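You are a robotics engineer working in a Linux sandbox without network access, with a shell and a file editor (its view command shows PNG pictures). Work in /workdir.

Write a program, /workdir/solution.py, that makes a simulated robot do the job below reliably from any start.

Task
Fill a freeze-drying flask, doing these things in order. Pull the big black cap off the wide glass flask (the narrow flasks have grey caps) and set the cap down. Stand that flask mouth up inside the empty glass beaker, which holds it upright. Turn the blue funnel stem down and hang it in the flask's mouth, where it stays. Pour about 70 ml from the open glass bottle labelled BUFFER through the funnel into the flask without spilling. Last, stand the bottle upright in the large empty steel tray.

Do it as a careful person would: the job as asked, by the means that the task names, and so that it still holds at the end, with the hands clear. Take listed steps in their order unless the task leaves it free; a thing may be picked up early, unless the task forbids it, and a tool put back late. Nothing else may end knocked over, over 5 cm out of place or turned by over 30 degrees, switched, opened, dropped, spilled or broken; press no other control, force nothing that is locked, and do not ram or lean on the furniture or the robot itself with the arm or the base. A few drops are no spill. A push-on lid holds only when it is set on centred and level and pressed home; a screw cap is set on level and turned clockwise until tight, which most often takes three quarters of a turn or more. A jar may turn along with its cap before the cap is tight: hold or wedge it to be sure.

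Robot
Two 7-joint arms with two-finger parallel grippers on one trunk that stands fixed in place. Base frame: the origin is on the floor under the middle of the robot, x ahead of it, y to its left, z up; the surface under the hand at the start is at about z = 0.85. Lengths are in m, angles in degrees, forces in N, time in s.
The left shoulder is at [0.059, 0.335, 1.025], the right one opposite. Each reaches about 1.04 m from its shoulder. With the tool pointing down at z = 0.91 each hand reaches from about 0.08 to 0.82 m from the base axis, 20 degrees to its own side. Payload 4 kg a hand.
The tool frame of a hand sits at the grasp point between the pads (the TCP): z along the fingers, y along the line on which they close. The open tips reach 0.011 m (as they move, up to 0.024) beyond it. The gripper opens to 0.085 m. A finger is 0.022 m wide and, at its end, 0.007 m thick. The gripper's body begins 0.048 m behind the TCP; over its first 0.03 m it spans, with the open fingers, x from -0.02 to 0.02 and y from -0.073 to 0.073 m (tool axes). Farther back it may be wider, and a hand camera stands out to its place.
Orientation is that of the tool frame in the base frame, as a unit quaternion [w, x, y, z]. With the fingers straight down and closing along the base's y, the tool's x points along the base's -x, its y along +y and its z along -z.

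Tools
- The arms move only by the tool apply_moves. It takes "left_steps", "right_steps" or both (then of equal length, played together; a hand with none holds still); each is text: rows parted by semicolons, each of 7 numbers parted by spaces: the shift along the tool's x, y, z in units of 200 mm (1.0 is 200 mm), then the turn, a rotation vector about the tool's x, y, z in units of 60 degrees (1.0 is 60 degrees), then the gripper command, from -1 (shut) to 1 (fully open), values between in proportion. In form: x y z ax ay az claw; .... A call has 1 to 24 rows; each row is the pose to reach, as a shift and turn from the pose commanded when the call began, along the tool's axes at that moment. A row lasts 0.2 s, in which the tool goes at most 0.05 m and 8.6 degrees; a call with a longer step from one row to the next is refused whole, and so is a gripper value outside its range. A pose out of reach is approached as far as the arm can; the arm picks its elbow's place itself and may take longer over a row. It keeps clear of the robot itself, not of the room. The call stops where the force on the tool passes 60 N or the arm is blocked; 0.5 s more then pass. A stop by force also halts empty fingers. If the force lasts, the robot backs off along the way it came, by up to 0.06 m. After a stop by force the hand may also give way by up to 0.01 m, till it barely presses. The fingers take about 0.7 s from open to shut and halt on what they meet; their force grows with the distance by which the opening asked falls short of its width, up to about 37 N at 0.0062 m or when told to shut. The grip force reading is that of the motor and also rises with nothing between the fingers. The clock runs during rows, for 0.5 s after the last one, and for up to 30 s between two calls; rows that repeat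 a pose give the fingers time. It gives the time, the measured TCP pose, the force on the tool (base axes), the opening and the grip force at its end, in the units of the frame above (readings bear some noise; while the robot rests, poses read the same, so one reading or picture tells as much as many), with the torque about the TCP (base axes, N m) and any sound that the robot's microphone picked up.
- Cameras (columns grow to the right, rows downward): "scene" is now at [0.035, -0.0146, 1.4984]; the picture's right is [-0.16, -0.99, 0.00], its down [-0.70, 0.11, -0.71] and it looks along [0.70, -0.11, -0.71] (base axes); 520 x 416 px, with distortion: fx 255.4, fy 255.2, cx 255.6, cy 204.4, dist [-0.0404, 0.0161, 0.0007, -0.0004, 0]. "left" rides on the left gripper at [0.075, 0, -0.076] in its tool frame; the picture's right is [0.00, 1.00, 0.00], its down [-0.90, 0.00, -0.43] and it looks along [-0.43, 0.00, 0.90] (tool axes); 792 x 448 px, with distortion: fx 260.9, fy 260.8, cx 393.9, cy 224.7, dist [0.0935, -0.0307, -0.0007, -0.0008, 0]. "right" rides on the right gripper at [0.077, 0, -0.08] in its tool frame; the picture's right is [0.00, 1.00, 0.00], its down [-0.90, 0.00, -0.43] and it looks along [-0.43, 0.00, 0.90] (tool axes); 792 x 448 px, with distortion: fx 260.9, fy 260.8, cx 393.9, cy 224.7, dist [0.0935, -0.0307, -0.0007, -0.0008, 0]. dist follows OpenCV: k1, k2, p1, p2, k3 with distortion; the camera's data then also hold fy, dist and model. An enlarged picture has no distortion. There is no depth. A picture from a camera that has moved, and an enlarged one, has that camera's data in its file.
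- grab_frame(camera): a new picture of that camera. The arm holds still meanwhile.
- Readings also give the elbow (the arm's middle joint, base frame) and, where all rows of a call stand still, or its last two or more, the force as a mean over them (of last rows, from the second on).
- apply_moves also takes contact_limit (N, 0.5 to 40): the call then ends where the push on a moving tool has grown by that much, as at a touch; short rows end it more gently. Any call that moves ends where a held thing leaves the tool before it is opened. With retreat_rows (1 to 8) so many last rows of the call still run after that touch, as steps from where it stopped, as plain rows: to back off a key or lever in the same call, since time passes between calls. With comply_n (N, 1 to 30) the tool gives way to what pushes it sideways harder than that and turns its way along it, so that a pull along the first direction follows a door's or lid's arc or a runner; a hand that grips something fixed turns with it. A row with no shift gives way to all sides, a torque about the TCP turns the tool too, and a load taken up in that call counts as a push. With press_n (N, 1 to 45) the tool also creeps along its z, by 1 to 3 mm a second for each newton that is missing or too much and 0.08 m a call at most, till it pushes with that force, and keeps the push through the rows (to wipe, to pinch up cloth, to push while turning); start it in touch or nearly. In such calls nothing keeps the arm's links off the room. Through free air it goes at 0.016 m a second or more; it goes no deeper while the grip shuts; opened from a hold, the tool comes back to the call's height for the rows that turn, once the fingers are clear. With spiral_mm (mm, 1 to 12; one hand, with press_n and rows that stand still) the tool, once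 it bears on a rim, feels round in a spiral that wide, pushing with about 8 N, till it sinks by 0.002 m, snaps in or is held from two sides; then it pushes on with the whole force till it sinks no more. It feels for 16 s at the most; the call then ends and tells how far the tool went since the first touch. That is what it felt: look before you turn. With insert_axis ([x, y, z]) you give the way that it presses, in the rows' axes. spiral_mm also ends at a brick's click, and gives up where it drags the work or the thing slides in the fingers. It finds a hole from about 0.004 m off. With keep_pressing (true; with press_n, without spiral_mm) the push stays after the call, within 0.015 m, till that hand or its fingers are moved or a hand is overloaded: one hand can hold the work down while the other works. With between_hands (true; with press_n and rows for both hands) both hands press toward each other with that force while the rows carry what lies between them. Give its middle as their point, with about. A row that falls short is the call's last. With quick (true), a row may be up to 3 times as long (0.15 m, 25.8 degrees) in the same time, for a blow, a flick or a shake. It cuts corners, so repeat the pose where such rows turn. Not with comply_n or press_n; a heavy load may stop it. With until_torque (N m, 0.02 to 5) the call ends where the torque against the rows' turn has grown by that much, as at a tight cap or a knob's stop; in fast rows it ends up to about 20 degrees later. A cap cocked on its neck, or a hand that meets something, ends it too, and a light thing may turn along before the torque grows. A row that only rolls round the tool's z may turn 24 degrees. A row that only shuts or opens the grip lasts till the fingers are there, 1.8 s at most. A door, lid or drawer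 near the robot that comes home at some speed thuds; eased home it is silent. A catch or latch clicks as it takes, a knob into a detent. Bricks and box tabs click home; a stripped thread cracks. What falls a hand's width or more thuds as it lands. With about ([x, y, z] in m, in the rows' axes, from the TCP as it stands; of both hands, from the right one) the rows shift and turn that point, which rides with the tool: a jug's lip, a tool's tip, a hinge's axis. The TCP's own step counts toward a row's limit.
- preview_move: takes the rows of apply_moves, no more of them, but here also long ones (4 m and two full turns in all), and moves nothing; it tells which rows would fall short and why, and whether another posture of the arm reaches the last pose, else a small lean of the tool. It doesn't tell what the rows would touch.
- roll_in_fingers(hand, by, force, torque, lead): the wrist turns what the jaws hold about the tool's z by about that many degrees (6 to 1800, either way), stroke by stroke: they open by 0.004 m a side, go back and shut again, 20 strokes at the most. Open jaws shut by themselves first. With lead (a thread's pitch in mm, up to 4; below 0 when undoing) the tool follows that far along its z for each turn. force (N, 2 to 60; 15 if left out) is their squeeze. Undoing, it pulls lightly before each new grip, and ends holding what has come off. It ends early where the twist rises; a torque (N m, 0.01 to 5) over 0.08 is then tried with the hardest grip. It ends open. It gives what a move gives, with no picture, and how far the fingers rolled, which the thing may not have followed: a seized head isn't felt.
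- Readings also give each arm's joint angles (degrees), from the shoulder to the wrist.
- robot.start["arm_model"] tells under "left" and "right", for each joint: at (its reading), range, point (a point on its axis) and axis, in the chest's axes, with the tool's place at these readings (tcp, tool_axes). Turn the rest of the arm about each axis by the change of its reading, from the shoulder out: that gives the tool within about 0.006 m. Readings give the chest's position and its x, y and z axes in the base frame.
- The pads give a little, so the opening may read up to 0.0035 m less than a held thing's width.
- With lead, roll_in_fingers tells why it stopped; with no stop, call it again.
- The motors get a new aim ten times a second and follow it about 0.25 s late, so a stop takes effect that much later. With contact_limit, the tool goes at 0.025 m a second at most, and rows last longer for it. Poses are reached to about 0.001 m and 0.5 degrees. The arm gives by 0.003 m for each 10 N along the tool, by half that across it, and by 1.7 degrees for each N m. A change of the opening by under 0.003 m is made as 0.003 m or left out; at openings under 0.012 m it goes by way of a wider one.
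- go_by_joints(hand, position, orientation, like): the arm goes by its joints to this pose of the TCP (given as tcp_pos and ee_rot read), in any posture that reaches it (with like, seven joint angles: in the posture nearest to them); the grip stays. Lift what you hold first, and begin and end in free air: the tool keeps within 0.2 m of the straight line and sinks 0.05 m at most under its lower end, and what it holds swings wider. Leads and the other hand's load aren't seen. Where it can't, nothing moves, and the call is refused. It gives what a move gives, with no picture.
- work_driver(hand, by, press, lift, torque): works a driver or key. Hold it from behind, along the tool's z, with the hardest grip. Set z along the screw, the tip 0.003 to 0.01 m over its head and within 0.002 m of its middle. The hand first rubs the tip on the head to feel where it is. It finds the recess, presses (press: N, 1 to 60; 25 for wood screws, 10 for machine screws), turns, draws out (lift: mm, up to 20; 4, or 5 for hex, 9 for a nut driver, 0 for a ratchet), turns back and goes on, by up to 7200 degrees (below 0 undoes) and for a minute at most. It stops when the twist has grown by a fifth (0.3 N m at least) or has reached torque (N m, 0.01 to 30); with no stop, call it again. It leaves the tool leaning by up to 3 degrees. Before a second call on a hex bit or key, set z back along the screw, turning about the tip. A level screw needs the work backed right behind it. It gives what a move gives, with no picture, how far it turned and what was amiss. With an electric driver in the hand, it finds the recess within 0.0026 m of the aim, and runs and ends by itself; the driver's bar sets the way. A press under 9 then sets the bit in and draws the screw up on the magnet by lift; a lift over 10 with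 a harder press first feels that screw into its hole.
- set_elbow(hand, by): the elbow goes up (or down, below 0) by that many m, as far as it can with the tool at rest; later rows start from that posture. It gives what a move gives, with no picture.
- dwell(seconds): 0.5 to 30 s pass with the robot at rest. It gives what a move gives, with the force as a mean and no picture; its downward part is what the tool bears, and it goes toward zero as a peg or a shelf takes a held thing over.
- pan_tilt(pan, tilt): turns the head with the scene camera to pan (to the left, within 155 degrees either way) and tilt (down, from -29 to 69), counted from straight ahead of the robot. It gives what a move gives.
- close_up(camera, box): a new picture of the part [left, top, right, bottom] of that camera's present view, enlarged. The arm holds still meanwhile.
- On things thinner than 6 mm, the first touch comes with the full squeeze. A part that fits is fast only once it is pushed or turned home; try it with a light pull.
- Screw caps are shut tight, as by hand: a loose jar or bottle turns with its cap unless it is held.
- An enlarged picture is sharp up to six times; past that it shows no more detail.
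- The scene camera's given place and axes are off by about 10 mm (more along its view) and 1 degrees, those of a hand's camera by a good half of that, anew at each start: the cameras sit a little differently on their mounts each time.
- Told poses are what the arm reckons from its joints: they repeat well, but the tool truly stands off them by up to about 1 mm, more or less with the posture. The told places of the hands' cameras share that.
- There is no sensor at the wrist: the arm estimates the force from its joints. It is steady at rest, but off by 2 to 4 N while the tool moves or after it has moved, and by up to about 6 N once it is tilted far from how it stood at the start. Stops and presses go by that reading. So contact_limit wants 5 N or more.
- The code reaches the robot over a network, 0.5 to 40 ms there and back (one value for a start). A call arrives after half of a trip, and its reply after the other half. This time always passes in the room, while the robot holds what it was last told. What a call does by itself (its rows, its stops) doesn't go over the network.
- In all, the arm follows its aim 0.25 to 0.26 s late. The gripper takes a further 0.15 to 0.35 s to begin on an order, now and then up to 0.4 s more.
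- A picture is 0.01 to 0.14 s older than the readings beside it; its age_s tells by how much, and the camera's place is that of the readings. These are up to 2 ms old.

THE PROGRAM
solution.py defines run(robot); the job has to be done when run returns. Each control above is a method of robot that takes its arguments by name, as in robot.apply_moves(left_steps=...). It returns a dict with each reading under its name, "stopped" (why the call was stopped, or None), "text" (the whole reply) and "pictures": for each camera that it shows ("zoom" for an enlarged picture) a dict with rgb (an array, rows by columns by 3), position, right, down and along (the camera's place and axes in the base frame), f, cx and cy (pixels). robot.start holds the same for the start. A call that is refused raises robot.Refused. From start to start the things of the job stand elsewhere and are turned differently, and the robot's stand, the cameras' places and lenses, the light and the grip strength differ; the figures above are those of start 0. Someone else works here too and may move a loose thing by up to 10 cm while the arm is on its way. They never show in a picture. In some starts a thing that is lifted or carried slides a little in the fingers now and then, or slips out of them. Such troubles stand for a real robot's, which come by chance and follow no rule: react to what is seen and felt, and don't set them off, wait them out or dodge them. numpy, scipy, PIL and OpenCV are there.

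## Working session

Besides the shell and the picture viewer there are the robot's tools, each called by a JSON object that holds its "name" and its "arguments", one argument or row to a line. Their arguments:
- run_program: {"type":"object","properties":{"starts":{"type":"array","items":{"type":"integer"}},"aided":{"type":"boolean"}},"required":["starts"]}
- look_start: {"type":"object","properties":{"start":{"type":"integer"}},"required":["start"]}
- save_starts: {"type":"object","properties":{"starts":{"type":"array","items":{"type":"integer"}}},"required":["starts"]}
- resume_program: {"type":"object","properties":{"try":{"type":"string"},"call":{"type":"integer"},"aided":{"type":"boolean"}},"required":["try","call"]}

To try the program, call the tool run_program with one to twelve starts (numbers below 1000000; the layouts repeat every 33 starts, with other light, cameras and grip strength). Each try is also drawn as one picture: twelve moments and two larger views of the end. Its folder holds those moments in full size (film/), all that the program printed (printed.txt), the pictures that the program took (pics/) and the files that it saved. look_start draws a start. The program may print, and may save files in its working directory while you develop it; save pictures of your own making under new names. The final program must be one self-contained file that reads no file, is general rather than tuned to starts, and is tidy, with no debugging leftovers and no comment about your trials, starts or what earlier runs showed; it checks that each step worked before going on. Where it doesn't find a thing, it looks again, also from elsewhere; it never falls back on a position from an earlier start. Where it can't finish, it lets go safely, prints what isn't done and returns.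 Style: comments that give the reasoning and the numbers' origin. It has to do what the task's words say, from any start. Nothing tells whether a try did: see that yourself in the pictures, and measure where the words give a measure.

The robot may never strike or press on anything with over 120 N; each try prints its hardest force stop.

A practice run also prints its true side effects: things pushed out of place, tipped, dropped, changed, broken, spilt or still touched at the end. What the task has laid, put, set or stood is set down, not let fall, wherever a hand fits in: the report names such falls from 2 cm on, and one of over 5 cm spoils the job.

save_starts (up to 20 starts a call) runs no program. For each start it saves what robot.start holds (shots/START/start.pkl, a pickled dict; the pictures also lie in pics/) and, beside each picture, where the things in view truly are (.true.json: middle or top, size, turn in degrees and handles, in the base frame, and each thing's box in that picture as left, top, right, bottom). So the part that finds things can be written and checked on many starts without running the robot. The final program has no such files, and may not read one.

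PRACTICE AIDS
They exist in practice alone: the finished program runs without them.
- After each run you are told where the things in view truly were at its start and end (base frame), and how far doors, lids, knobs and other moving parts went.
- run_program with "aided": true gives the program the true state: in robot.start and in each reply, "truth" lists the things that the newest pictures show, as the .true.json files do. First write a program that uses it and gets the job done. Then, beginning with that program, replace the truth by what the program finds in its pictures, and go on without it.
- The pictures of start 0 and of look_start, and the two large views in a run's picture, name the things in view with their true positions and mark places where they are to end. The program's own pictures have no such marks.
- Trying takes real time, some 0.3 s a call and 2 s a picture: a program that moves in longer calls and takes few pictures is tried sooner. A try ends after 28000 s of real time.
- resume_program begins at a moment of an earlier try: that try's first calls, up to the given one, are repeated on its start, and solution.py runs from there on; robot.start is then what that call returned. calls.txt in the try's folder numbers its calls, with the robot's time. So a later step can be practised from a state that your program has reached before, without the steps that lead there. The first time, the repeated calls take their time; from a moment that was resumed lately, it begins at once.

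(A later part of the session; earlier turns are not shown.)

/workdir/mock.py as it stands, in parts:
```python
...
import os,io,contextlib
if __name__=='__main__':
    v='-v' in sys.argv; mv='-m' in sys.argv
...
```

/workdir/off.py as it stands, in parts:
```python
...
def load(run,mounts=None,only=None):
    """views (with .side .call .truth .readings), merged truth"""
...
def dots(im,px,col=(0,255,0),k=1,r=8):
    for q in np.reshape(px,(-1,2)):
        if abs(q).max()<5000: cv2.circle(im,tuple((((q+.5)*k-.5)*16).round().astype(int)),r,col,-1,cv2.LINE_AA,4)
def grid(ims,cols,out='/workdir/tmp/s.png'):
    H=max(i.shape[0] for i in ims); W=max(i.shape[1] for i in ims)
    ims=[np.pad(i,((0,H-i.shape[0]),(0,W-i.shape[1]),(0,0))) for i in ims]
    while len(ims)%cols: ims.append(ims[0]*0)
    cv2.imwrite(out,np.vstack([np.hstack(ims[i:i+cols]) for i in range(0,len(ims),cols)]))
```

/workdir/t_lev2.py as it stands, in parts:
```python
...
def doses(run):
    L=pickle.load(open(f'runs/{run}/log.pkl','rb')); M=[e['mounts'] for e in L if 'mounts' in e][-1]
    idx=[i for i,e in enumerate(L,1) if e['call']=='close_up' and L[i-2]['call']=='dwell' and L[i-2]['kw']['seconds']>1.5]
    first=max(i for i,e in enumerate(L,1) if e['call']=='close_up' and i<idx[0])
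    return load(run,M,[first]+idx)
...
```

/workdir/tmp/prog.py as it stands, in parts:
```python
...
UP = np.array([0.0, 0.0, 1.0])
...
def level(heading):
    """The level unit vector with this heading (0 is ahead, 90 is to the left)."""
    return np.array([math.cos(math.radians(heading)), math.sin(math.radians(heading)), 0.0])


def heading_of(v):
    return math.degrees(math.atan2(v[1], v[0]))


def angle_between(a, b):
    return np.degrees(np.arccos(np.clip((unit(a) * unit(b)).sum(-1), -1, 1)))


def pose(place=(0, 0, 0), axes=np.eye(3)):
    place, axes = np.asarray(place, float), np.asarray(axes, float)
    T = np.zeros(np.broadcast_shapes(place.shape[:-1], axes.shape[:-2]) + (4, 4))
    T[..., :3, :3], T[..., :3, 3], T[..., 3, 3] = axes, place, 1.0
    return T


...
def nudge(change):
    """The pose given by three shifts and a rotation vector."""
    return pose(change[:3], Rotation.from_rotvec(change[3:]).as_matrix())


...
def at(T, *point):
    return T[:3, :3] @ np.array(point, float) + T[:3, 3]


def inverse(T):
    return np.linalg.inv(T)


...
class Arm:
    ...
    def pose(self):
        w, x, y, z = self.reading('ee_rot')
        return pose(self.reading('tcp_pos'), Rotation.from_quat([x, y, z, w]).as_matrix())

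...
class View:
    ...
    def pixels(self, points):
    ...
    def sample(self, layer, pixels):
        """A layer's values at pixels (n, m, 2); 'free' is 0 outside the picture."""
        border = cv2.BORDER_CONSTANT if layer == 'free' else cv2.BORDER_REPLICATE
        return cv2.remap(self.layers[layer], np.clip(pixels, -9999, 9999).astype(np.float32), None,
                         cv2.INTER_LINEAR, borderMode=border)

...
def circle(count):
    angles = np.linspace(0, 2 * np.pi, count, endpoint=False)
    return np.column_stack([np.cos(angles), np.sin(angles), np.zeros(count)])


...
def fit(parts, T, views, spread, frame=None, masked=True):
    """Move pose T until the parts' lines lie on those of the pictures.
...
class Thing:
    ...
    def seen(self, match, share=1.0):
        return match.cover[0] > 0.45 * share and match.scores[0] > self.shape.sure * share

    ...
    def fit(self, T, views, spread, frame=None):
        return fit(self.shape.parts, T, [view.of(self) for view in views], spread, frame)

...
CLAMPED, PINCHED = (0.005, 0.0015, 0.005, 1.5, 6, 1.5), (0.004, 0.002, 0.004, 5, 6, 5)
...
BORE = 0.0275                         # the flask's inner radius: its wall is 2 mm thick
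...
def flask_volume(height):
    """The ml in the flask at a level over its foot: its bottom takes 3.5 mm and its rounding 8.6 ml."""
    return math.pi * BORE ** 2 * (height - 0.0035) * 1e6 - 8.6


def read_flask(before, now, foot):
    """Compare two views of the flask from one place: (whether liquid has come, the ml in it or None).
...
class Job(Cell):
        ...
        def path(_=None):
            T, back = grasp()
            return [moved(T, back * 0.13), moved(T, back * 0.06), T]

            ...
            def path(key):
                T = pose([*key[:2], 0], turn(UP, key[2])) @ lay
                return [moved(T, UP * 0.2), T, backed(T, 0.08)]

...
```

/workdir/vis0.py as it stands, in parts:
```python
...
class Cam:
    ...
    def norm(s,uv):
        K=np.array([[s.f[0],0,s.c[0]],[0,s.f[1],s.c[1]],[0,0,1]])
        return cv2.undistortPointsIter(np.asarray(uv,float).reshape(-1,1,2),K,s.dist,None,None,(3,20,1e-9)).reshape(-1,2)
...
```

View /workdir/tmp/s.png

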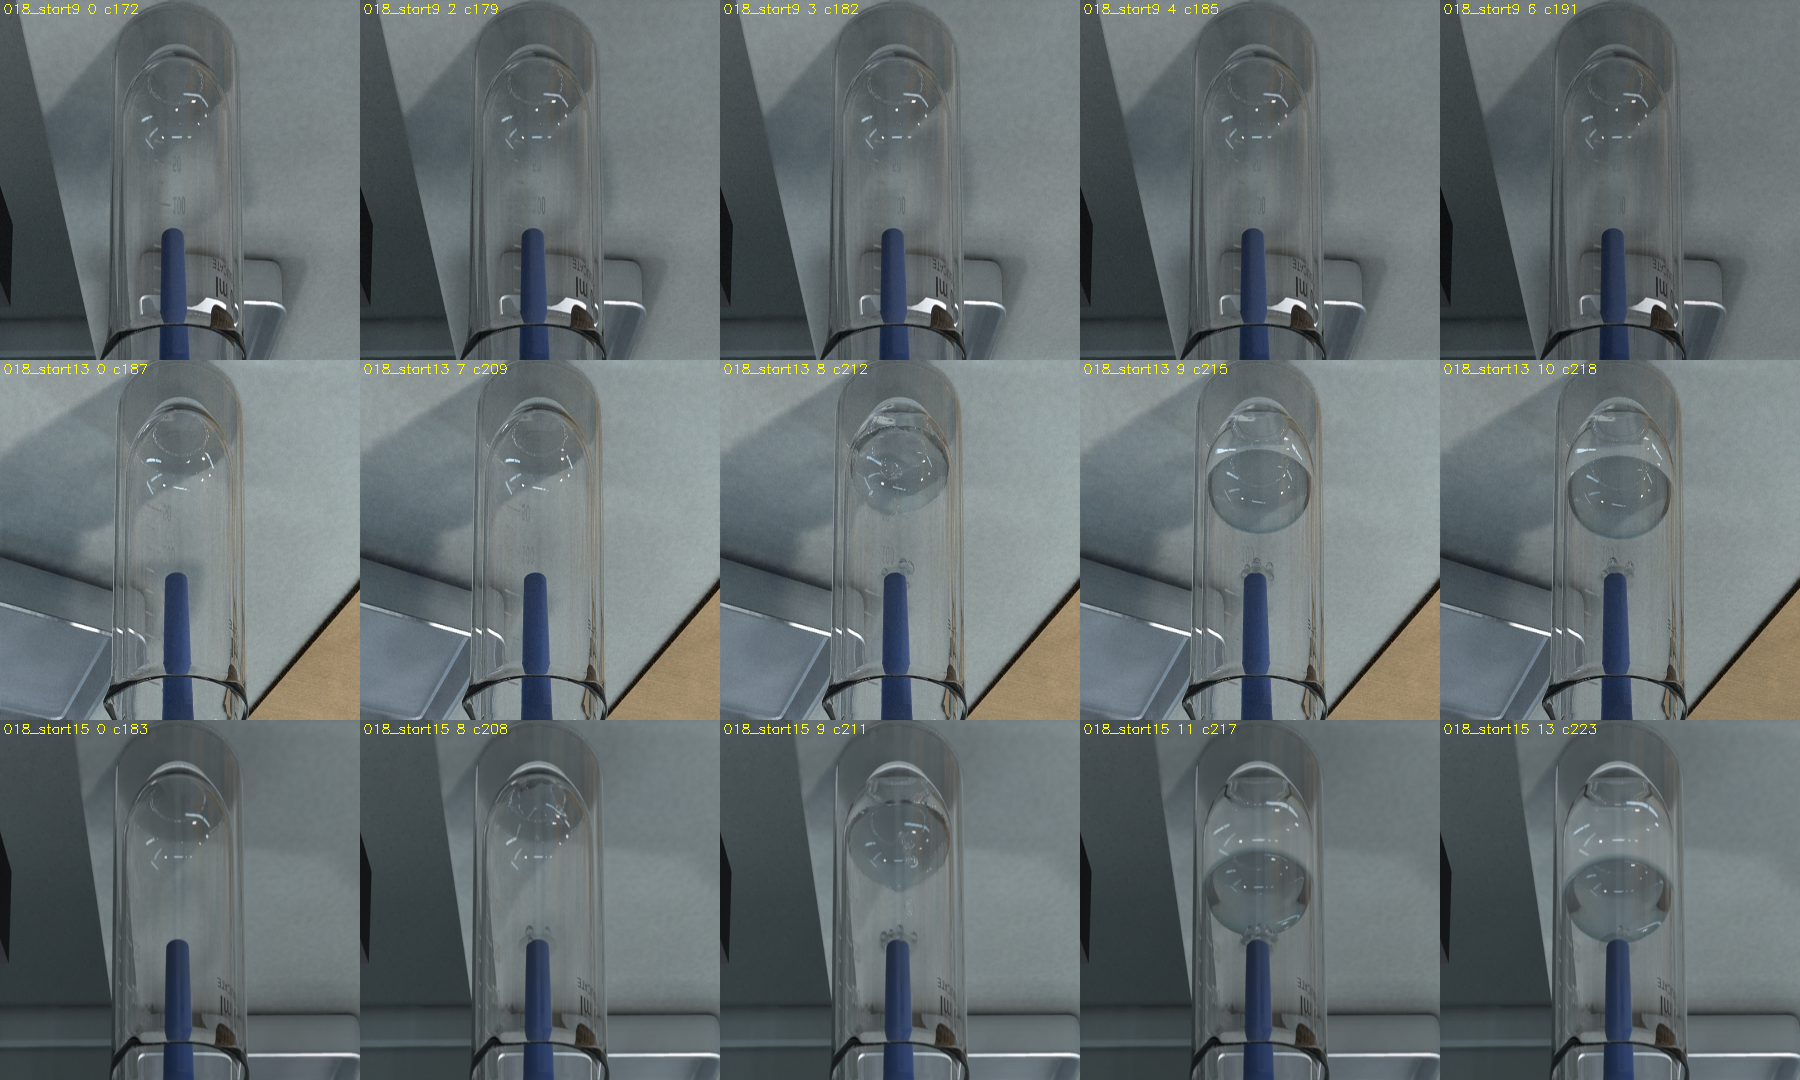

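```bash
cd /workdir; cat > t_set.py <<'E'
"""cache of dose pictures: tmp/doses.pkl -> {run: (views, true foot, own foot)}"""
from t_lev2 import *
f='tmp/doses.pkl'; D=pickle.load(open(f,'rb')) if os.path.exists(f) else {}
for run in sys.argv[1:]:
    run=os.path.basename(run)
    if run in D: continue
    try: V,T=doses(run)
    except Exception as e: print(run,'none'); continue
    L=pickle.load(open(f'runs/{run}/log.pkl','rb'))
    own=[f['T'][:3,3] for f in L[0].get('fits',[]) if f['name']=='FLASK' and f['nparts']==1 and f['n']<V[0].call]
    c=np.array([*T['wide glass flask']['centre'][:2],.854]) if T else own[-1]
    for v in V:
        v.layers={'grey':None}; v.rgb=cv2.imencode('.png',v.rgb)[1]; v.truth=v.readings=v.screens=None
    D[run]=(V,c,own[-1] if own else c); print(run,len(V),((D[run][2]-c)*1000).round(1))
pickle.dump(D,open(f,'wb'))
E
cat > t_use.py <<'E'
from off import *
def sets(names=None):
    for run,(V,c,own) in pickle.load(open('/workdir/tmp/doses.pkl','rb')).items():
        if names and not any(run.startswith(n) if '_' not in n else run==n for n in names): continue
        for v in V:
            v.rgb=cv2.imdecode(v.rgb,1); r,g,b=np.moveaxis(np.log(v.rgb.astype(np.float32)+12),2,0); v.layers={'grey':(r+g+b)/3,'blue':b-(r+g)/2}
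        yield run,V,c,own
E
python t_set.py runs/01[0-8]*
```

```text
010_start0 none
011_start0 none
011_start1 none
011_start2 none
011_start3 none
011_start4 none
011_start5 none
012_start0 none
013_start0 none
014_start0 13 [ 0.5 -2.1 -1.6]
014_start1 13 [-1.6 -3.3 -1.6]
014_start2 13 [-0.5 -1.8 -1.5]
015_start3 13 [ 0.6  0.1 -0.2]
015_start4 17 [-2.   1.1  0.5]
015_start5 17 [ 0.  -1.  -0.7]
015_start6 none
016_start3 2 [0. 0. 0.]
016_start5 2 [0. 0. 0.]
017_start3 24 [ 0.3 -0.3  0.3]
017_start5 25 [ 1.9  1.4 -4.6]
018_start10 12 [ 3.7 -0.7 -0.4]
018_start11 none
018_start12 14 [-1.3 -0.4 -0.5]
018_start13 11 [ 0.7 -0.3  0.8]
018_start14 none
018_start15 14 [ 0.3 -1.3 -0.3]
018_start16 11 [1.6 0.2 0.1]
018_start17 none
018_start6 none
018_start7 13 [ 2.  -0.8 -0.1]
018_start8 11 [-1.4 -1.3 -0.5]
018_start9 7 [ 1.6 -0.  -0. ]
```

```bash
cd /workdir; cat > t_l6.py <<'E'
from t_use import *
ims=[]
for run,V,c,own in sets(['018_start13','018_start7','018_start12','014_start1','015_start4']):
    ks={'018_start13':[8,9],'018_start7':[8,9,11],'018_start12':[8,9],'014_start1':[8,10],'015_start4':[10]}[run]
    for k in ks:
        d=V[k].layers['grey']-V[0].layers['grey']; d=cv2.GaussianBlur(d,(0,0),1.0); im=cv2.cvtColor(np.clip(128+400*(d-np.median(d)),0,255).astype(np.uint8),8)
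        w,a=read_flask(V[0],V[k],own); s=360/im.shape[0]; im=cv2.resize(im,(360,360),interpolation=cv2.INTER_AREA)
        if a:
            h=(a+8.6)/(math.pi*BORE**2*1e6)+.0035; dots(im,V[k].pixels(own+UP*h+circle(24)*BORE),k=s,r=16)
        cv2.putText(im,f'{run} {k} {a and round(a)} {V[k].rgb.shape[0]}',(3,13),0,.45,(0,255,255),1); ims.append(im)
grid(ims,5)
E
python t_l6.py
```

```text
(no output)
```

View /workdir/tmp/s.png

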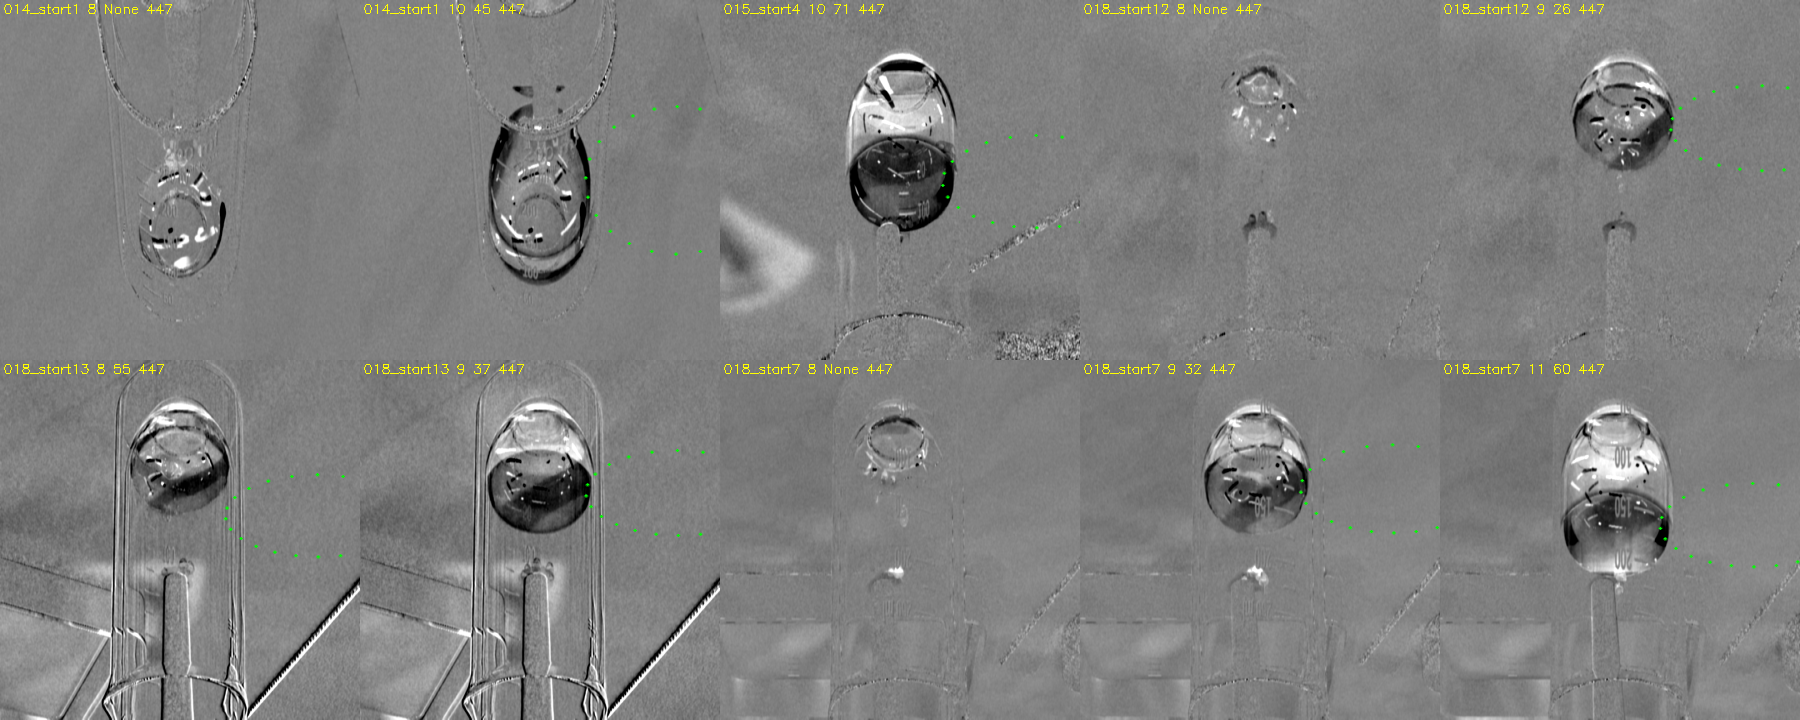

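```bash
cd /workdir; cat > t_l7.py <<'E'
from t_use import *
from scipy.ndimage import gaussian_filter
heights=np.arange(0.005,0.07,0.00025)
def profile(before,now,foot,mode):
    facing=heading_of(before.eye-foot); W=mode['W']
    arcs=BORE*np.array([level(facing+side+a) for side in (0,180) for a in np.linspace(-W,W,51)])
    discs=[]
    for aside in np.arange(-0.005,0.0055,0.001):
        points=foot+aside*level(facing+90)+heights[:,None,None]*UP+arcs
        change=now.sample('grey',now.pixels(points))-before.sample('grey',before.pixels(points))
        slope=sum(gaussian_filter1d(change,s,axis=0,order=1)*s*2.5/len(mode['S']) for s in mode['S'])
        f,b=np.split(slope*np.repeat([-1,1],51),2,1)
        if mode.get('abs'):
            f,b=(gaussian_filter1d(x,2,axis=1) for x in (f,b)); f=np.maximum(f,-mode['abs']*f); b=np.maximum(b,-mode['abs']*b)
        if mode.get('tol'): f,b=(maximum_filter1d(x,mode['tol'],axis=0) for x in (f,b))
        f,b=(np.maximum(np.percentile(x,mode['q'],axis=1),0) for x in (f,b))
        if mode.get('tol'): f=gaussian_filter1d(f,2)
        d=np.sqrt(f*maximum_filter1d(b,25))
        if mode.get('in'):
            # dark interior against what lies beyond the back edge
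            c=change[:,51:]; ins=np.array([np.median(c[max(i-60,0):max(i-12,1)]) -np.median(c[min(i+14,len(c)-1):i+40]) for i in range(len(c))])
            d=np.cbrt(d*d*np.clip(-ins,0,.3))
        discs.append(d)
    return np.max(discs,0)*(heights>0.016)
def vol(before,foot,h):
    down=math.radians(90-angle_between(before.eye-foot-UP*h,UP))
    return flask_volume(h+0.004*(math.tan(down)-math.tan(math.asin(math.sin(down)/1.47))))
modes={'old':dict(W=50,S=(2.5,6),q=50),'q30':dict(W=50,S=(2.5,6),q=30),'q30s':dict(W=55,S=(2.5,),q=30,tol=5),'abs':dict(W=55,S=(2.5,),q=30,abs=.7,tol=5),'in':{'W':50,'S':(2.5,6),'q':40,'in':1}}
if __name__=='__main__':
  for run,V,c,own in sets(['015','017_start3','018']):
    print(run)
    for name,m in modes.items():
        o=[];noise=0
        for k,v in enumerate(V[1:14],1):
            p=profile(V[0],v,own,m); i=p.argmax(); second=p[abs(np.arange(len(p))-i)>14].max()
            if k<7: noise=max(noise,p[i])
            else: o.append('%3.0f:%.2f/%.2f'%(vol(V[0],own,heights[i]),p[i],second))
        print('  %-5s %.3f'%(name,noise),*o)
E
python t_l7.py
```

```text
015_start3
  old   0.010 147:0.01/0.00  45:0.01/0.01  32:0.15/0.08  50:0.16/0.14  64:0.22/0.12  67:0.25/0.07
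  q30   0.002  28:0.00/0.00 115:0.00/0.00  32:0.10/0.04  57:0.14/0.06  64:0.17/0.08  68:0.21/0.03
  q30s  0.007 131:0.00/0.00  42:0.01/0.01  32:0.12/0.06  51:0.15/0.12  63:0.18/0.10  68:0.22/0.03
  abs   0.011 139:0.01/0.01  23:0.01/0.01  33:0.11/0.06  50:0.15/0.13  63:0.17/0.10  68:0.22/0.06
  in    0.006 116:0.00/0.00 114:0.00/0.00  32:0.15/0.09  57:0.15/0.10  64:0.19/0.12  68:0.20/0.08
015_start4
  old   0.008 144:0.01/0.01  27:0.12/0.03  53:0.20/0.13  71:0.23/0.12  86:0.20/0.09 102:0.21/0.07 107:0.21/0.10
  q30   0.002  -3:0.00/0.00  28:0.05/0.01  53:0.18/0.08  70:0.19/0.09  85:0.15/0.05 102:0.15/0.05 107:0.16/0.05
  q30s  0.012 140:0.01/0.01  27:0.12/0.02  53:0.20/0.11  71:0.21/0.13  86:0.16/0.08 102:0.19/0.05 107:0.16/0.08
  abs   0.011 147:0.01/0.01  24:0.12/0.04  53:0.20/0.11  71:0.20/0.10  86:0.16/0.08 102:0.17/0.06 107:0.16/0.09
  in    0.005 142:0.00/0.00  27:0.11/0.02  53:0.18/0.12  69:0.18/0.14  86:0.17/0.09 102:0.18/0.07 107:0.18/0.10
015_start5
  old   0.005 136:0.01/0.01 131:0.02/0.02  45:0.21/0.11  66:0.23/0.12  79:0.20/0.10  95:0.21/0.05 101:0.18/0.05
  q30   0.000 135:0.00/0.00 130:0.01/0.00  45:0.18/0.02  66:0.19/0.07  79:0.18/0.07  95:0.17/0.02 101:0.15/0.02
  q30s  0.006 144:0.01/0.01  23:0.04/0.01  44:0.19/0.08  66:0.19/0.08  79:0.16/0.07  95:0.17/0.03 101:0.16/0.04
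  abs   0.006 139:0.01/0.01  26:0.08/0.01  44:0.21/0.10  65:0.19/0.10  79:0.16/0.07  95:0.18/0.04 101:0.16/0.04
  in    0.002  28:0.00/0.00  33:0.02/0.01  45:0.19/0.11  67:0.21/0.11  79:0.20/0.11  95:0.18/0.07 102:0.16/0.07
017_start3
  old   0.006 145:0.01/0.00 143:0.01/0.01  26:0.15/0.02  54:0.18/0.09  71:0.17/0.11  80:0.21/0.05  90:0.18/0.07
  q30   0.002 145:0.00/0.00 143:0.00/0.00  27:0.12/0.01  53:0.14/0.07  71:0.14/0.09  80:0.18/0.03  90:0.16/0.03
  q30s  0.005 144:0.01/0.00 146:0.01/0.01  27:0.12/0.04  54:0.13/0.06  71:0.16/0.10  80:0.20/0.03  90:0.17/0.04
  abs   0.006 146:0.01/0.00 145:0.01/0.00  27:0.13/0.07  54:0.14/0.07  71:0.15/0.10  80:0.19/0.05  90:0.15/0.05
  in    0.003 146:0.01/0.00 144:0.01/0.00  27:0.15/0.03  54:0.16/0.09  71:0.16/0.12  80:0.18/0.05  90:0.15/0.06
018_start10
  old   0.014 146:0.01/0.01  51:0.03/0.03  42:0.17/0.09  63:0.19/0.12  70:0.21/0.06
  q30   0.008 147:0.00/0.00  50:0.01/0.00  41:0.13/0.07  62:0.16/0.09  70:0.17/0.04
  q30s  0.014 145:0.01/0.01  23:0.02/0.02  42:0.14/0.07  62:0.18/0.10  70:0.18/0.04
  abs   0.010  39:0.01/0.01  26:0.03/0.02  42:0.13/0.07  63:0.16/0.08  70:0.18/0.08
  in    0.013  40:0.01/0.01  37:0.02/0.02  42:0.18/0.10  62:0.19/0.12  70:0.18/0.08
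018_start12
  old   0.009  77:0.01/0.01  32:0.01/0.01  26:0.14/0.03  48:0.17/0.09  62:0.21/0.06  67:0.18/0.06  69:0.17/0.05
  q30   0.001  77:0.00/0.00  76:0.00/0.00  26:0.11/0.00  48:0.13/0.06  62:0.18/0.00  67:0.15/0.03  70:0.14/0.04
  q30s  0.010  77:0.01/0.01  77:0.01/0.01  26:0.13/0.02  48:0.15/0.07  62:0.18/0.04  67:0.17/0.05  69:0.15/0.04
  abs   0.009 143:0.01/0.01  31:0.02/0.01  26:0.12/0.03  48:0.15/0.08  61:0.18/0.09  67:0.16/0.06  70:0.14/0.06
  in    0.004  90:0.00/0.00  92:0.00/0.00  26:0.11/0.02  48:0.15/0.10  62:0.18/0.07  67:0.16/0.06  69:0.15/0.05
018_start13
  old   0.024  55:0.02/0.02  55:0.08/0.04  37:0.23/0.07  42:0.22/0.07
  q30   0.009  69:0.01/0.01  54:0.02/0.00  38:0.19/0.03  42:0.19/0.04
  q30s  0.022  68:0.02/0.01  23:0.06/0.02  38:0.22/0.05  41:0.21/0.05
  abs   0.024 118:0.02/0.02  24:0.09/0.04  38:0.22/0.08  41:0.20/0.09
  in    0.022  55:0.03/0.02  55:0.05/0.04  38:0.20/0.07  42:0.19/0.08
018_start15
  old   0.023 110:0.02/0.02 114:0.02/0.02  29:0.14/0.07  49:0.24/0.14  64:0.24/0.10  65:0.23/0.06  70:0.24/0.07
  q30   0.008 113:0.01/0.00 111:0.01/0.00  29:0.11/0.05  49:0.21/0.07  65:0.19/0.02  65:0.17/0.02  70:0.22/0.03
  q30s  0.011 113:0.01/0.01 113:0.01/0.01  29:0.12/0.05  48:0.20/0.07  64:0.19/0.03  65:0.19/0.03  70:0.22/0.04
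  abs   0.012 112:0.01/0.01 113:0.01/0.01  29:0.12/0.05  49:0.20/0.09  65:0.19/0.07  65:0.16/0.05  70:0.22/0.07
  in    0.018 102:0.02/0.01 100:0.01/0.01  29:0.14/0.07  48:0.20/0.11  64:0.19/0.06  65:0.18/0.06  69:0.20/0.08
018_start16
  old   0.024  44:0.03/0.02  33:0.12/0.06  59:0.17/0.08  70:0.14/0.10
  q30   0.012  51:0.01/0.00  33:0.08/0.02  59:0.11/0.05  70:0.10/0.05
  q30s  0.017 112:0.02/0.02  33:0.12/0.04  58:0.15/0.07  70:0.13/0.08
  abs   0.017  47:0.02/0.02  33:0.11/0.05  59:0.16/0.07  70:0.13/0.08
  in    0.019  44:0.02/0.01  33:0.13/0.05  58:0.13/0.09  40:0.11/0.07
018_start7
  old   0.008  99:0.01/0.01  54:0.01/0.01  32:0.11/0.08  56:0.10/0.05  60:0.10/0.08  69:0.10/0.09
  q30   0.001  98:0.00/0.00  97:0.00/0.00  33:0.06/0.03  57:0.06/0.00  65:0.08/0.04  68:0.08/0.04
  q30s  0.008  96:0.01/0.01 113:0.01/0.01  33:0.09/0.05  54:0.07/0.02  66:0.08/0.05  68:0.09/0.04
  abs   0.009 115:0.01/0.01  41:0.01/0.01  34:0.08/0.05  54:0.08/0.04  64:0.11/0.07  68:0.12/0.06
  in    0.005  97:0.01/0.00 100:0.01/0.00  33:0.10/0.06  57:0.08/0.05  58:0.09/0.07  57:0.08/0.07
018_start8
  old   0.012  46:0.01/0.01  52:0.02/0.02  46:0.23/0.12  68:0.21/0.09
  q30   0.003  46:0.00/0.00  54:0.00/0.00  47:0.20/0.09  68:0.18/0.05
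  q30s  0.012  45:0.01/0.01  23:0.02/0.01  46:0.19/0.08  68:0.20/0.07
  abs   0.011  41:0.01/0.01  23:0.06/0.02  46:0.20/0.09  68:0.17/0.07
  in    0.007  46:0.01/0.01  32:0.02/0.01  47:0.20/0.13  68:0.19/0.10
018_start9
  old   0.025
  q30   0.011
  q30s  0.017
  abs   0.016
  in    0.020
```

```bash
cd /workdir; cat > t_g.py <<'E'
from off import *
TN={'FLASK':('wide glass flask',.0595),'CAPPED_FLASK':('wide glass flask',.0595),'CAP':('black flask cap',.027),'BOTTLE':('lab bottle',.068),'FUNNEL':('funnel',.0625)}
name=sys.argv[1]
for run in sys.argv[2:]:
    try: L=pickle.load(open(f'{run}/log.pkl','rb'))
    except: continue
    F=L[0].get('fits',[]); seen=set(); o=[]
    for f in F:
        if f['name']==name and 'gauge' in f['by'] and f['n'] not in seen:
            seen.add(f['n']); nm,z=TN[name]; t=[t for e in L[:f['n']] for t in e['reply'].get('truth') or [] if t['name']==nm and 'centre' in t]
            err=np.linalg.norm(at(f['T'],0,0,z)-t[-1]['centre'])*1000 if t else -1
            o.append('%d:%s/%s e%.0f'%(f['n'],','.join('%.0f'%(100*s) for s in f['scores']),','.join('%.1f'%s for s in f['cover']),err))
    print(run[5:],*o[:9],sep=' | ')
E
for n in FLASK BOTTLE; do echo $n; python t_g.py $n runs/018*; done; echo; python t_g.py FUNNEL runs/018_start{7,8,12,16};  python t_g.py CAPPED_FLASK runs/018_start{7,8,12,16}
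```

```text
FLASK
018_start10 | 56:28,17/1.0,0.2 e1 | 75:47,21/1.4,0.2 e1 | 78:46,21/1.4,0.2 e1 | 88:78,37/0.6,0.8 e3 | 105:80,31/0.6,0.8 e3 | 108:58,36/1.1,0.8 e3
018_start11 | 56:42,43/1.0,0.1 e2 | 75:55,38/1.3,0.1 e2 | 78:53,40/1.3,0.1 e2 | 87:90,45/0.6,1.0 e1 | 90:48,61/0.8,1.0 e3
018_start12 | 56:43,28/1.0,0.2 e1 | 75:55,16/1.4,0.2 e1 | 78:54,18/1.3,0.2 e1 | 88:79,10/0.5,0.5 e12 | 91:62,18/0.7,0.7 e8 | 101:70,28/0.6,1.0 e6 | 104:32,62/0.9,0.9 e4
018_start13 | 57:46,59/1.0,0.1 e2 | 76:55,64/1.3,0.1 e1 | 79:52,66/1.3,0.1 e1 | 90:90,57/0.7,0.5 e2 | 93:59,68/1.1,0.4 e2
018_start15 | 56:44,55/1.0,0.1 e1 | 76:54,35/1.4,0.1 e2 | 79:53,39/1.3,0.1 e2 | 89:78,53/0.6,0.9 e1 | 92:49,43/0.8,0.9 e3
018_start16 | 57:38,16/1.0,0.1 e1 | 76:60,33/1.3,0.1 e0 | 79:61,34/1.3,0.1 e0 | 89:74,61/0.6,0.4 e2 | 92:60,67/0.8,0.4 e3
018_start17 | 56:40,51/1.0,0.1 e1
018_start6 | 56:54,26/1.0,0.2 e1 | 77:65,17/1.3,0.2 e1 | 80:65,17/1.3,0.2 e1 | 93:82,19/0.6,1.0 e21 | 96:59,13/0.8,1.0 e22 | 108:82,12/0.6,1.0 e30 | 111:68,11/0.7,1.0 e30 | 120:25,16/0.6,1.0 e44 | 123:16,12/0.6,1.0 e44
018_start7 | 56:54,12/1.0,0.2 e1 | 75:59,19/1.4,0.2 e2 | 78:59,20/1.3,0.2 e1 | 88:83,39/0.7,0.6 e3 | 91:68,49/0.9,0.6 e3
018_start8 | 56:36,45/1.0,0.1 e1 | 75:47,46/1.3,0.1 e2 | 78:48,32/1.3,0.1 e2 | 89:88,41/0.6,0.7 e4 | 92:51,59/1.1,0.7 e6
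018_start9 | 57:45,34/1.0,0.2 e7 | 76:50,48/1.3,0.1 e2 | 79:48,39/1.3,0.1 e3 | 89:69,59/0.6,0.5 e3 | 92:54,55/0.8,0.4 e3
BOTTLE
018_start10 | 173:51,40/1.0,0.8 e1 | 175:47,40/1.0,0.7 e2 | 180:54,32/1.0,0.9 e1 | 183:42,47/1.3,0.5 e1 | 226:57,50/1.0,0.7 e2 | 229:51,51/1.4,1.0 e1
018_start11
018_start12 | 172:59,34/1.0,0.7 e2 | 174:57,44/1.0,0.7 e2 | 179:52,46/1.0,1.1 e1 | 182:38,43/1.5,0.8 e1 | 232:56,27/1.0,0.8 e1 | 235:69,38/2.0,1.1 e2
018_start13 | 176:53,48/1.0,0.7 e3 | 178:55,41/1.0,0.7 e1 | 183:52,52/0.9,0.8 e2 | 186:57,46/1.0,0.8 e1 | 225:45,45/1.0,0.8 e1 | 228:48,47/1.2,1.0 e1
018_start15 | 171:66,40/1.0,0.7 e0 | 173:68,38/1.0,0.7 e1 | 179:64,40/0.8,0.6 e3 | 182:39,44/1.4,1.0 e1 | 234:56,43/1.0,0.7 e2 | 237:39,37/2.0,1.2 e2
018_start16 | 171:41,32/1.0,0.7 e1 | 173:35,28/1.0,0.7 e2 | 177:36,45/0.6,0.8 e5 | 180:44,29/1.0,0.8 e4 | 220:33,49/1.0,0.7 e3 | 223:36,53/1.1,1.1 e3
018_start17
018_start6
018_start7 | 158:47,28/1.0,0.7 e1 | 160:52,41/1.0,0.7 e2 | 164:47,37/0.9,0.8 e2 | 167:65,47/1.0,0.7 e1 | 215:60,41/1.0,0.7 e2 | 218:24,49/1.2,1.1 e4
018_start8 | 160:54,50/1.0,0.7 e1 | 162:56,41/1.0,0.7 e1 | 166:56,41/0.9,0.9 e1 | 169:54,31/1.0,0.9 e2 | 209:36,42/0.8,0.8 e1 | 212:41,48/1.0,0.8 e2
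018_start9 | 160:67,32/1.0,0.7 e0 | 162:66,31/1.0,0.8 e2 | 168:73,19/0.8,0.7 e1 | 171:46,37/1.5,1.1 e3 | 199:57,54/1.0,0.8 e4 | 202:55,40/1.1,1.1 e2

018_start7 | 111:56/0.7 e11 | 113:59/0.7 e10 | 119:55/1.2 e11 | 122:53/1.0 e11 | 128:52/1.1 e11 | 136:42/1.3 e11 | 139:43/1.2 e11
018_start8 | 112:51/0.6 e10 | 114:52/0.6 e11 | 121:54/1.3 e10 | 124:50/1.2 e9 | 130:55/1.1 e9 | 139:41/1.3 e9 | 142:42/1.1 e9
018_start12 | 124:53/0.6 e11 | 126:55/0.7 e11 | 133:57/1.4 e10 | 136:55/1.2 e9 | 142:53/1.1 e10 | 149:46/1.3 e10 | 152:47/1.2 e11
018_start16 | 112:57/0.7 e11 | 114:60/0.7 e10 | 120:57/1.3 e11 | 123:55/1.1 e10 | 129:51/1.2 e10 | 150:46/1.2 e9 | 153:44/1.2 e9
018_start7 | 40:40,60/1.0,0.2 e2 | 42:50,54/1.0,0.2 e3 | 49:48,6/1.0,0.2 e3 | 52:48,9/1.1,0.2 e3
018_start8 | 40:51,38/1.0,0.1 e1 | 42:54,33/1.0,0.1 e2 | 49:56,35/1.1,0.1 e2 | 52:60,36/1.1,0.1 e2
018_start12 | 40:46,62/1.0,0.2 e5 | 42:46,57/1.0,0.2 e7 | 49:50,18/1.0,0.1 e3 | 52:54,19/1.1,0.2 e3
018_start16 | 41:41,47/0.9,0.2 e1 | 43:43,18/0.9,0.1 e2 | 50:42,10/1.2,0.1 e3 | 53:47,15/1.1,0.1 e2
```

```bash
cd /workdir; cat > t_g2.py <<'E'
from off import *
import time
TN={'FLASK':('wide glass flask',.0595),'CAPPED_FLASK':('wide glass flask',.0595),'CAP':('black flask cap',.027),'BOTTLE':('lab bottle',.068),'FUNNEL':('funnel',.0625)}
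for a in sys.argv[1:]:
    run,name,ns=a.split(':'); L=pickle.load(open(f'runs/{run}/log.pkl','rb')); M=[e['mounts'] for e in L if 'mounts' in e][-1]; F=L[0]['fits']
    for n in map(int,ns.split(',')):
        f=[f for f in F if f['n']==n and f['name']==name and 'gauge' in f['by']][0]; V,T=load(run,M,f['views']); v=V[-1]; tool_=v.tool; hold=inverse(tool_)@f['T0']; th=Thing('',getattr(P,name),None)
        nm,z=TN[name]; tr=np.array(v.truth[nm]['centre']); t0=time.time()
        ms=[th.fit(tool_@nudge([x,0,zz,0,s,0])@hold,V,CLAMPED,tool_) for x in (0,-.014,.014,-.028,.028) for zz in (0,-.014,.014,-.028,.028) for s in np.radians([0,-15,15,-30,30])]
        d=lambda m:'%.2f s%s c%s e%.0f t%.0f'%(m.merit,m.scores.round(2),m.cover.round(1),np.linalg.norm(at(m.pose,0,0,z)-tr)*1000,angle_between(m.pose[:3,2],UP))
        S=sorted(ms,key=lambda m:-m.merit); bad=[m for m in S if np.linalg.norm(at(m.pose,0,0,z)-tr)>.012]
        print(run,n,'tilt',v.truth[nm]['tilt'],'| h0',d(ms[0]),'| best',d(S[0]),'| bad',d(bad[0]),'%.0fs'%(time.time()-t0))
E
python t_g2.py 018_start6:FLASK:93,96,108,111,120 018_start12:FLASK:88,91,101,104 018_start10:FLASK:88,108,56,75 018_start16:BOTTLE:171,177,180 018_start7:BOTTLE:218  018_start9:BOTTLE:168
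```

```text
018_start6 93 tilt 25 | h0 1.29 s[0.82 0.19] c[0.6 1. ] e21 t3 | best 1.45 s[0.7  0.47] c[0.8 1. ] e1 t26 | bad 1.30 s[0.82 0.2 ] c[0.6 1. ] e22 t4 7s
018_start6 96 tilt 28 | h0 0.99 s[0.6  0.11] c[0.8 1. ] e20 t0 | best 1.52 s[0.59 0.69] c[1. 1.] e2 t28 | bad 0.99 s[0.6  0.11] c[0.8 1. ] e20 t0 9s
018_start6 108 tilt 38 | h0 1.23 s[0.82 0.11] c[0.6 1. ] e30 t2 | best 1.41 s[0.59 0.57] c[1.1 1. ] e2 t38 | bad 1.23 s[0.82 0.11] c[0.6 1. ] e30 t2 7s
018_start6 111 tilt 40 | h0 1.07 s[0.66 0.11] c[0.8 1. ] e30 t0 | best 1.53 s[0.6  0.68] c[1.1 1. ] e2 t40 | bad 1.08 s[0.61 0.21] c[0.8 1. ] e13 t18 10s
018_start6 120 tilt 65 | h0 0.22 s[0.04 0.23] c[0.6 1. ] e54 t0 | best 0.50 s[0.26 0.06] c[1.8 1. ] e90 t21 | bad 0.50 s[0.26 0.06] c[1.8 1. ] e90 t21 10s
018_start12 88 tilt 17 | h0 1.15 s[0.78 0.19] c[0.5 1. ] e15 t2 | best 1.56 s[0.86 0.45] c[0.6 1. ] e4 t18 | bad 1.25 s[0.81 0.13] c[0.6 1. ] e16 t1 12s
018_start12 91 tilt 16 | h0 1.07 s[0.6  0.27] c[0.7 1. ] e7 t10 | best 1.44 s[0.6  0.61] c[1. 1.] e3 t17 | bad 0.88 s[0.51 0.15] c[0.8 1. ] e27 t34 13s
018_start12 101 tilt 8 | h0 1.07 s[0.6  0.36] c[0.6 1. ] e5 t5 | best 1.56 s[0.88 0.4 ] c[0.6 1. ] e2 t8 | bad 1.36 s[0.86 0.18] c[0.6 1. ] e17 t9 8s
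018_start12 104 tilt 6 | h0 0.83 s[0.27 0.53] c[0.8 1. ] e4 t5 | best 1.20 s[0.51 0.52] c[0.9 1. ] e3 t5 | bad 0.92 s[0.52 0.08] c[1.2 1. ] e13 t7 10s
018_start10 88 tilt 3 | h0 1.40 s[0.78 0.42] c[0.6 1. ] e1 t1 | best 1.40 s[0.78 0.42] c[0.6 1. ] e1 t1 | bad 1.13 s[0.77 0.07] c[0.6 1. ] e21 t23 12s
018_start10 108 tilt 2 | h0 1.26 s[0.58 0.4 ] c[1. 1.] e2 t2 | best 1.26 s[0.59 0.39] c[1. 1.] e2 t1 | bad 0.94 s[0.58 0.04] c[0.9 1. ] e22 t23 10s
018_start10 56 tilt 43 | h0 0.58 s[0.28 0.16] c[1.  0.2] e1 t43 | best 0.73 s[0.26 0.39] c[1.  0.2] e12 t37 | bad 0.73 s[0.26 0.39] c[1.  0.2] e12 t37 6s
018_start10 75 tilt 41 | h0 0.96 s[0.47 0.2 ] c[1.4 0.2] e1 t40 | best 0.96 s[0.47 0.2 ] c[1.4 0.2] e1 t40 | bad 0.85 s[0.32 0.36] c[1.4 0.1] e12 t37 7s
018_start16 171 tilt 0 | h0 0.90 s[0.41 0.31] c[1.  0.7] e1 t1 | best 0.90 s[0.41 0.31] c[1.  0.7] e1 t1 | bad 0.79 s[0.43 0.13] c[1.  0.5] e30 t1 8s
018_start16 177 tilt 1 | h0 0.97 s[0.5  0.35] c[0.6 0.8] e3 t1 | best 0.97 s[0.5  0.35] c[0.6 0.8] e3 t1 | bad 0.74 s[0.42 0.08] c[1.  0.6] e32 t9 9s
018_start16 180 tilt 52 | h0 0.94 s[0.44 0.29] c[1.  0.8] e4 t51 | best 0.94 s[0.44 0.29] c[1.  0.8] e4 t51 | bad 0.91 s[0.46 0.23] c[1.  0.7] e29 t52 10s
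018_start7 218 tilt 1 | h0 0.98 s[0.35 0.48] c[1.2 1.1] e4 t2 | best 0.98 s[0.35 0.48] c[1.2 1.1] e4 t2 | bad 0.88 s[0.41 0.29] c[1. 1.] e26 t1 12s
018_start9 168 tilt 1 | h0 1.36 s[0.73 0.31] c[0.8 0.9] e1 t1 | best 1.36 s[0.73 0.31] c[0.8 0.9] e1 t1 | bad 0.88 s[0.48 0.15] c[1.  1.1] e51 t21 9s
```

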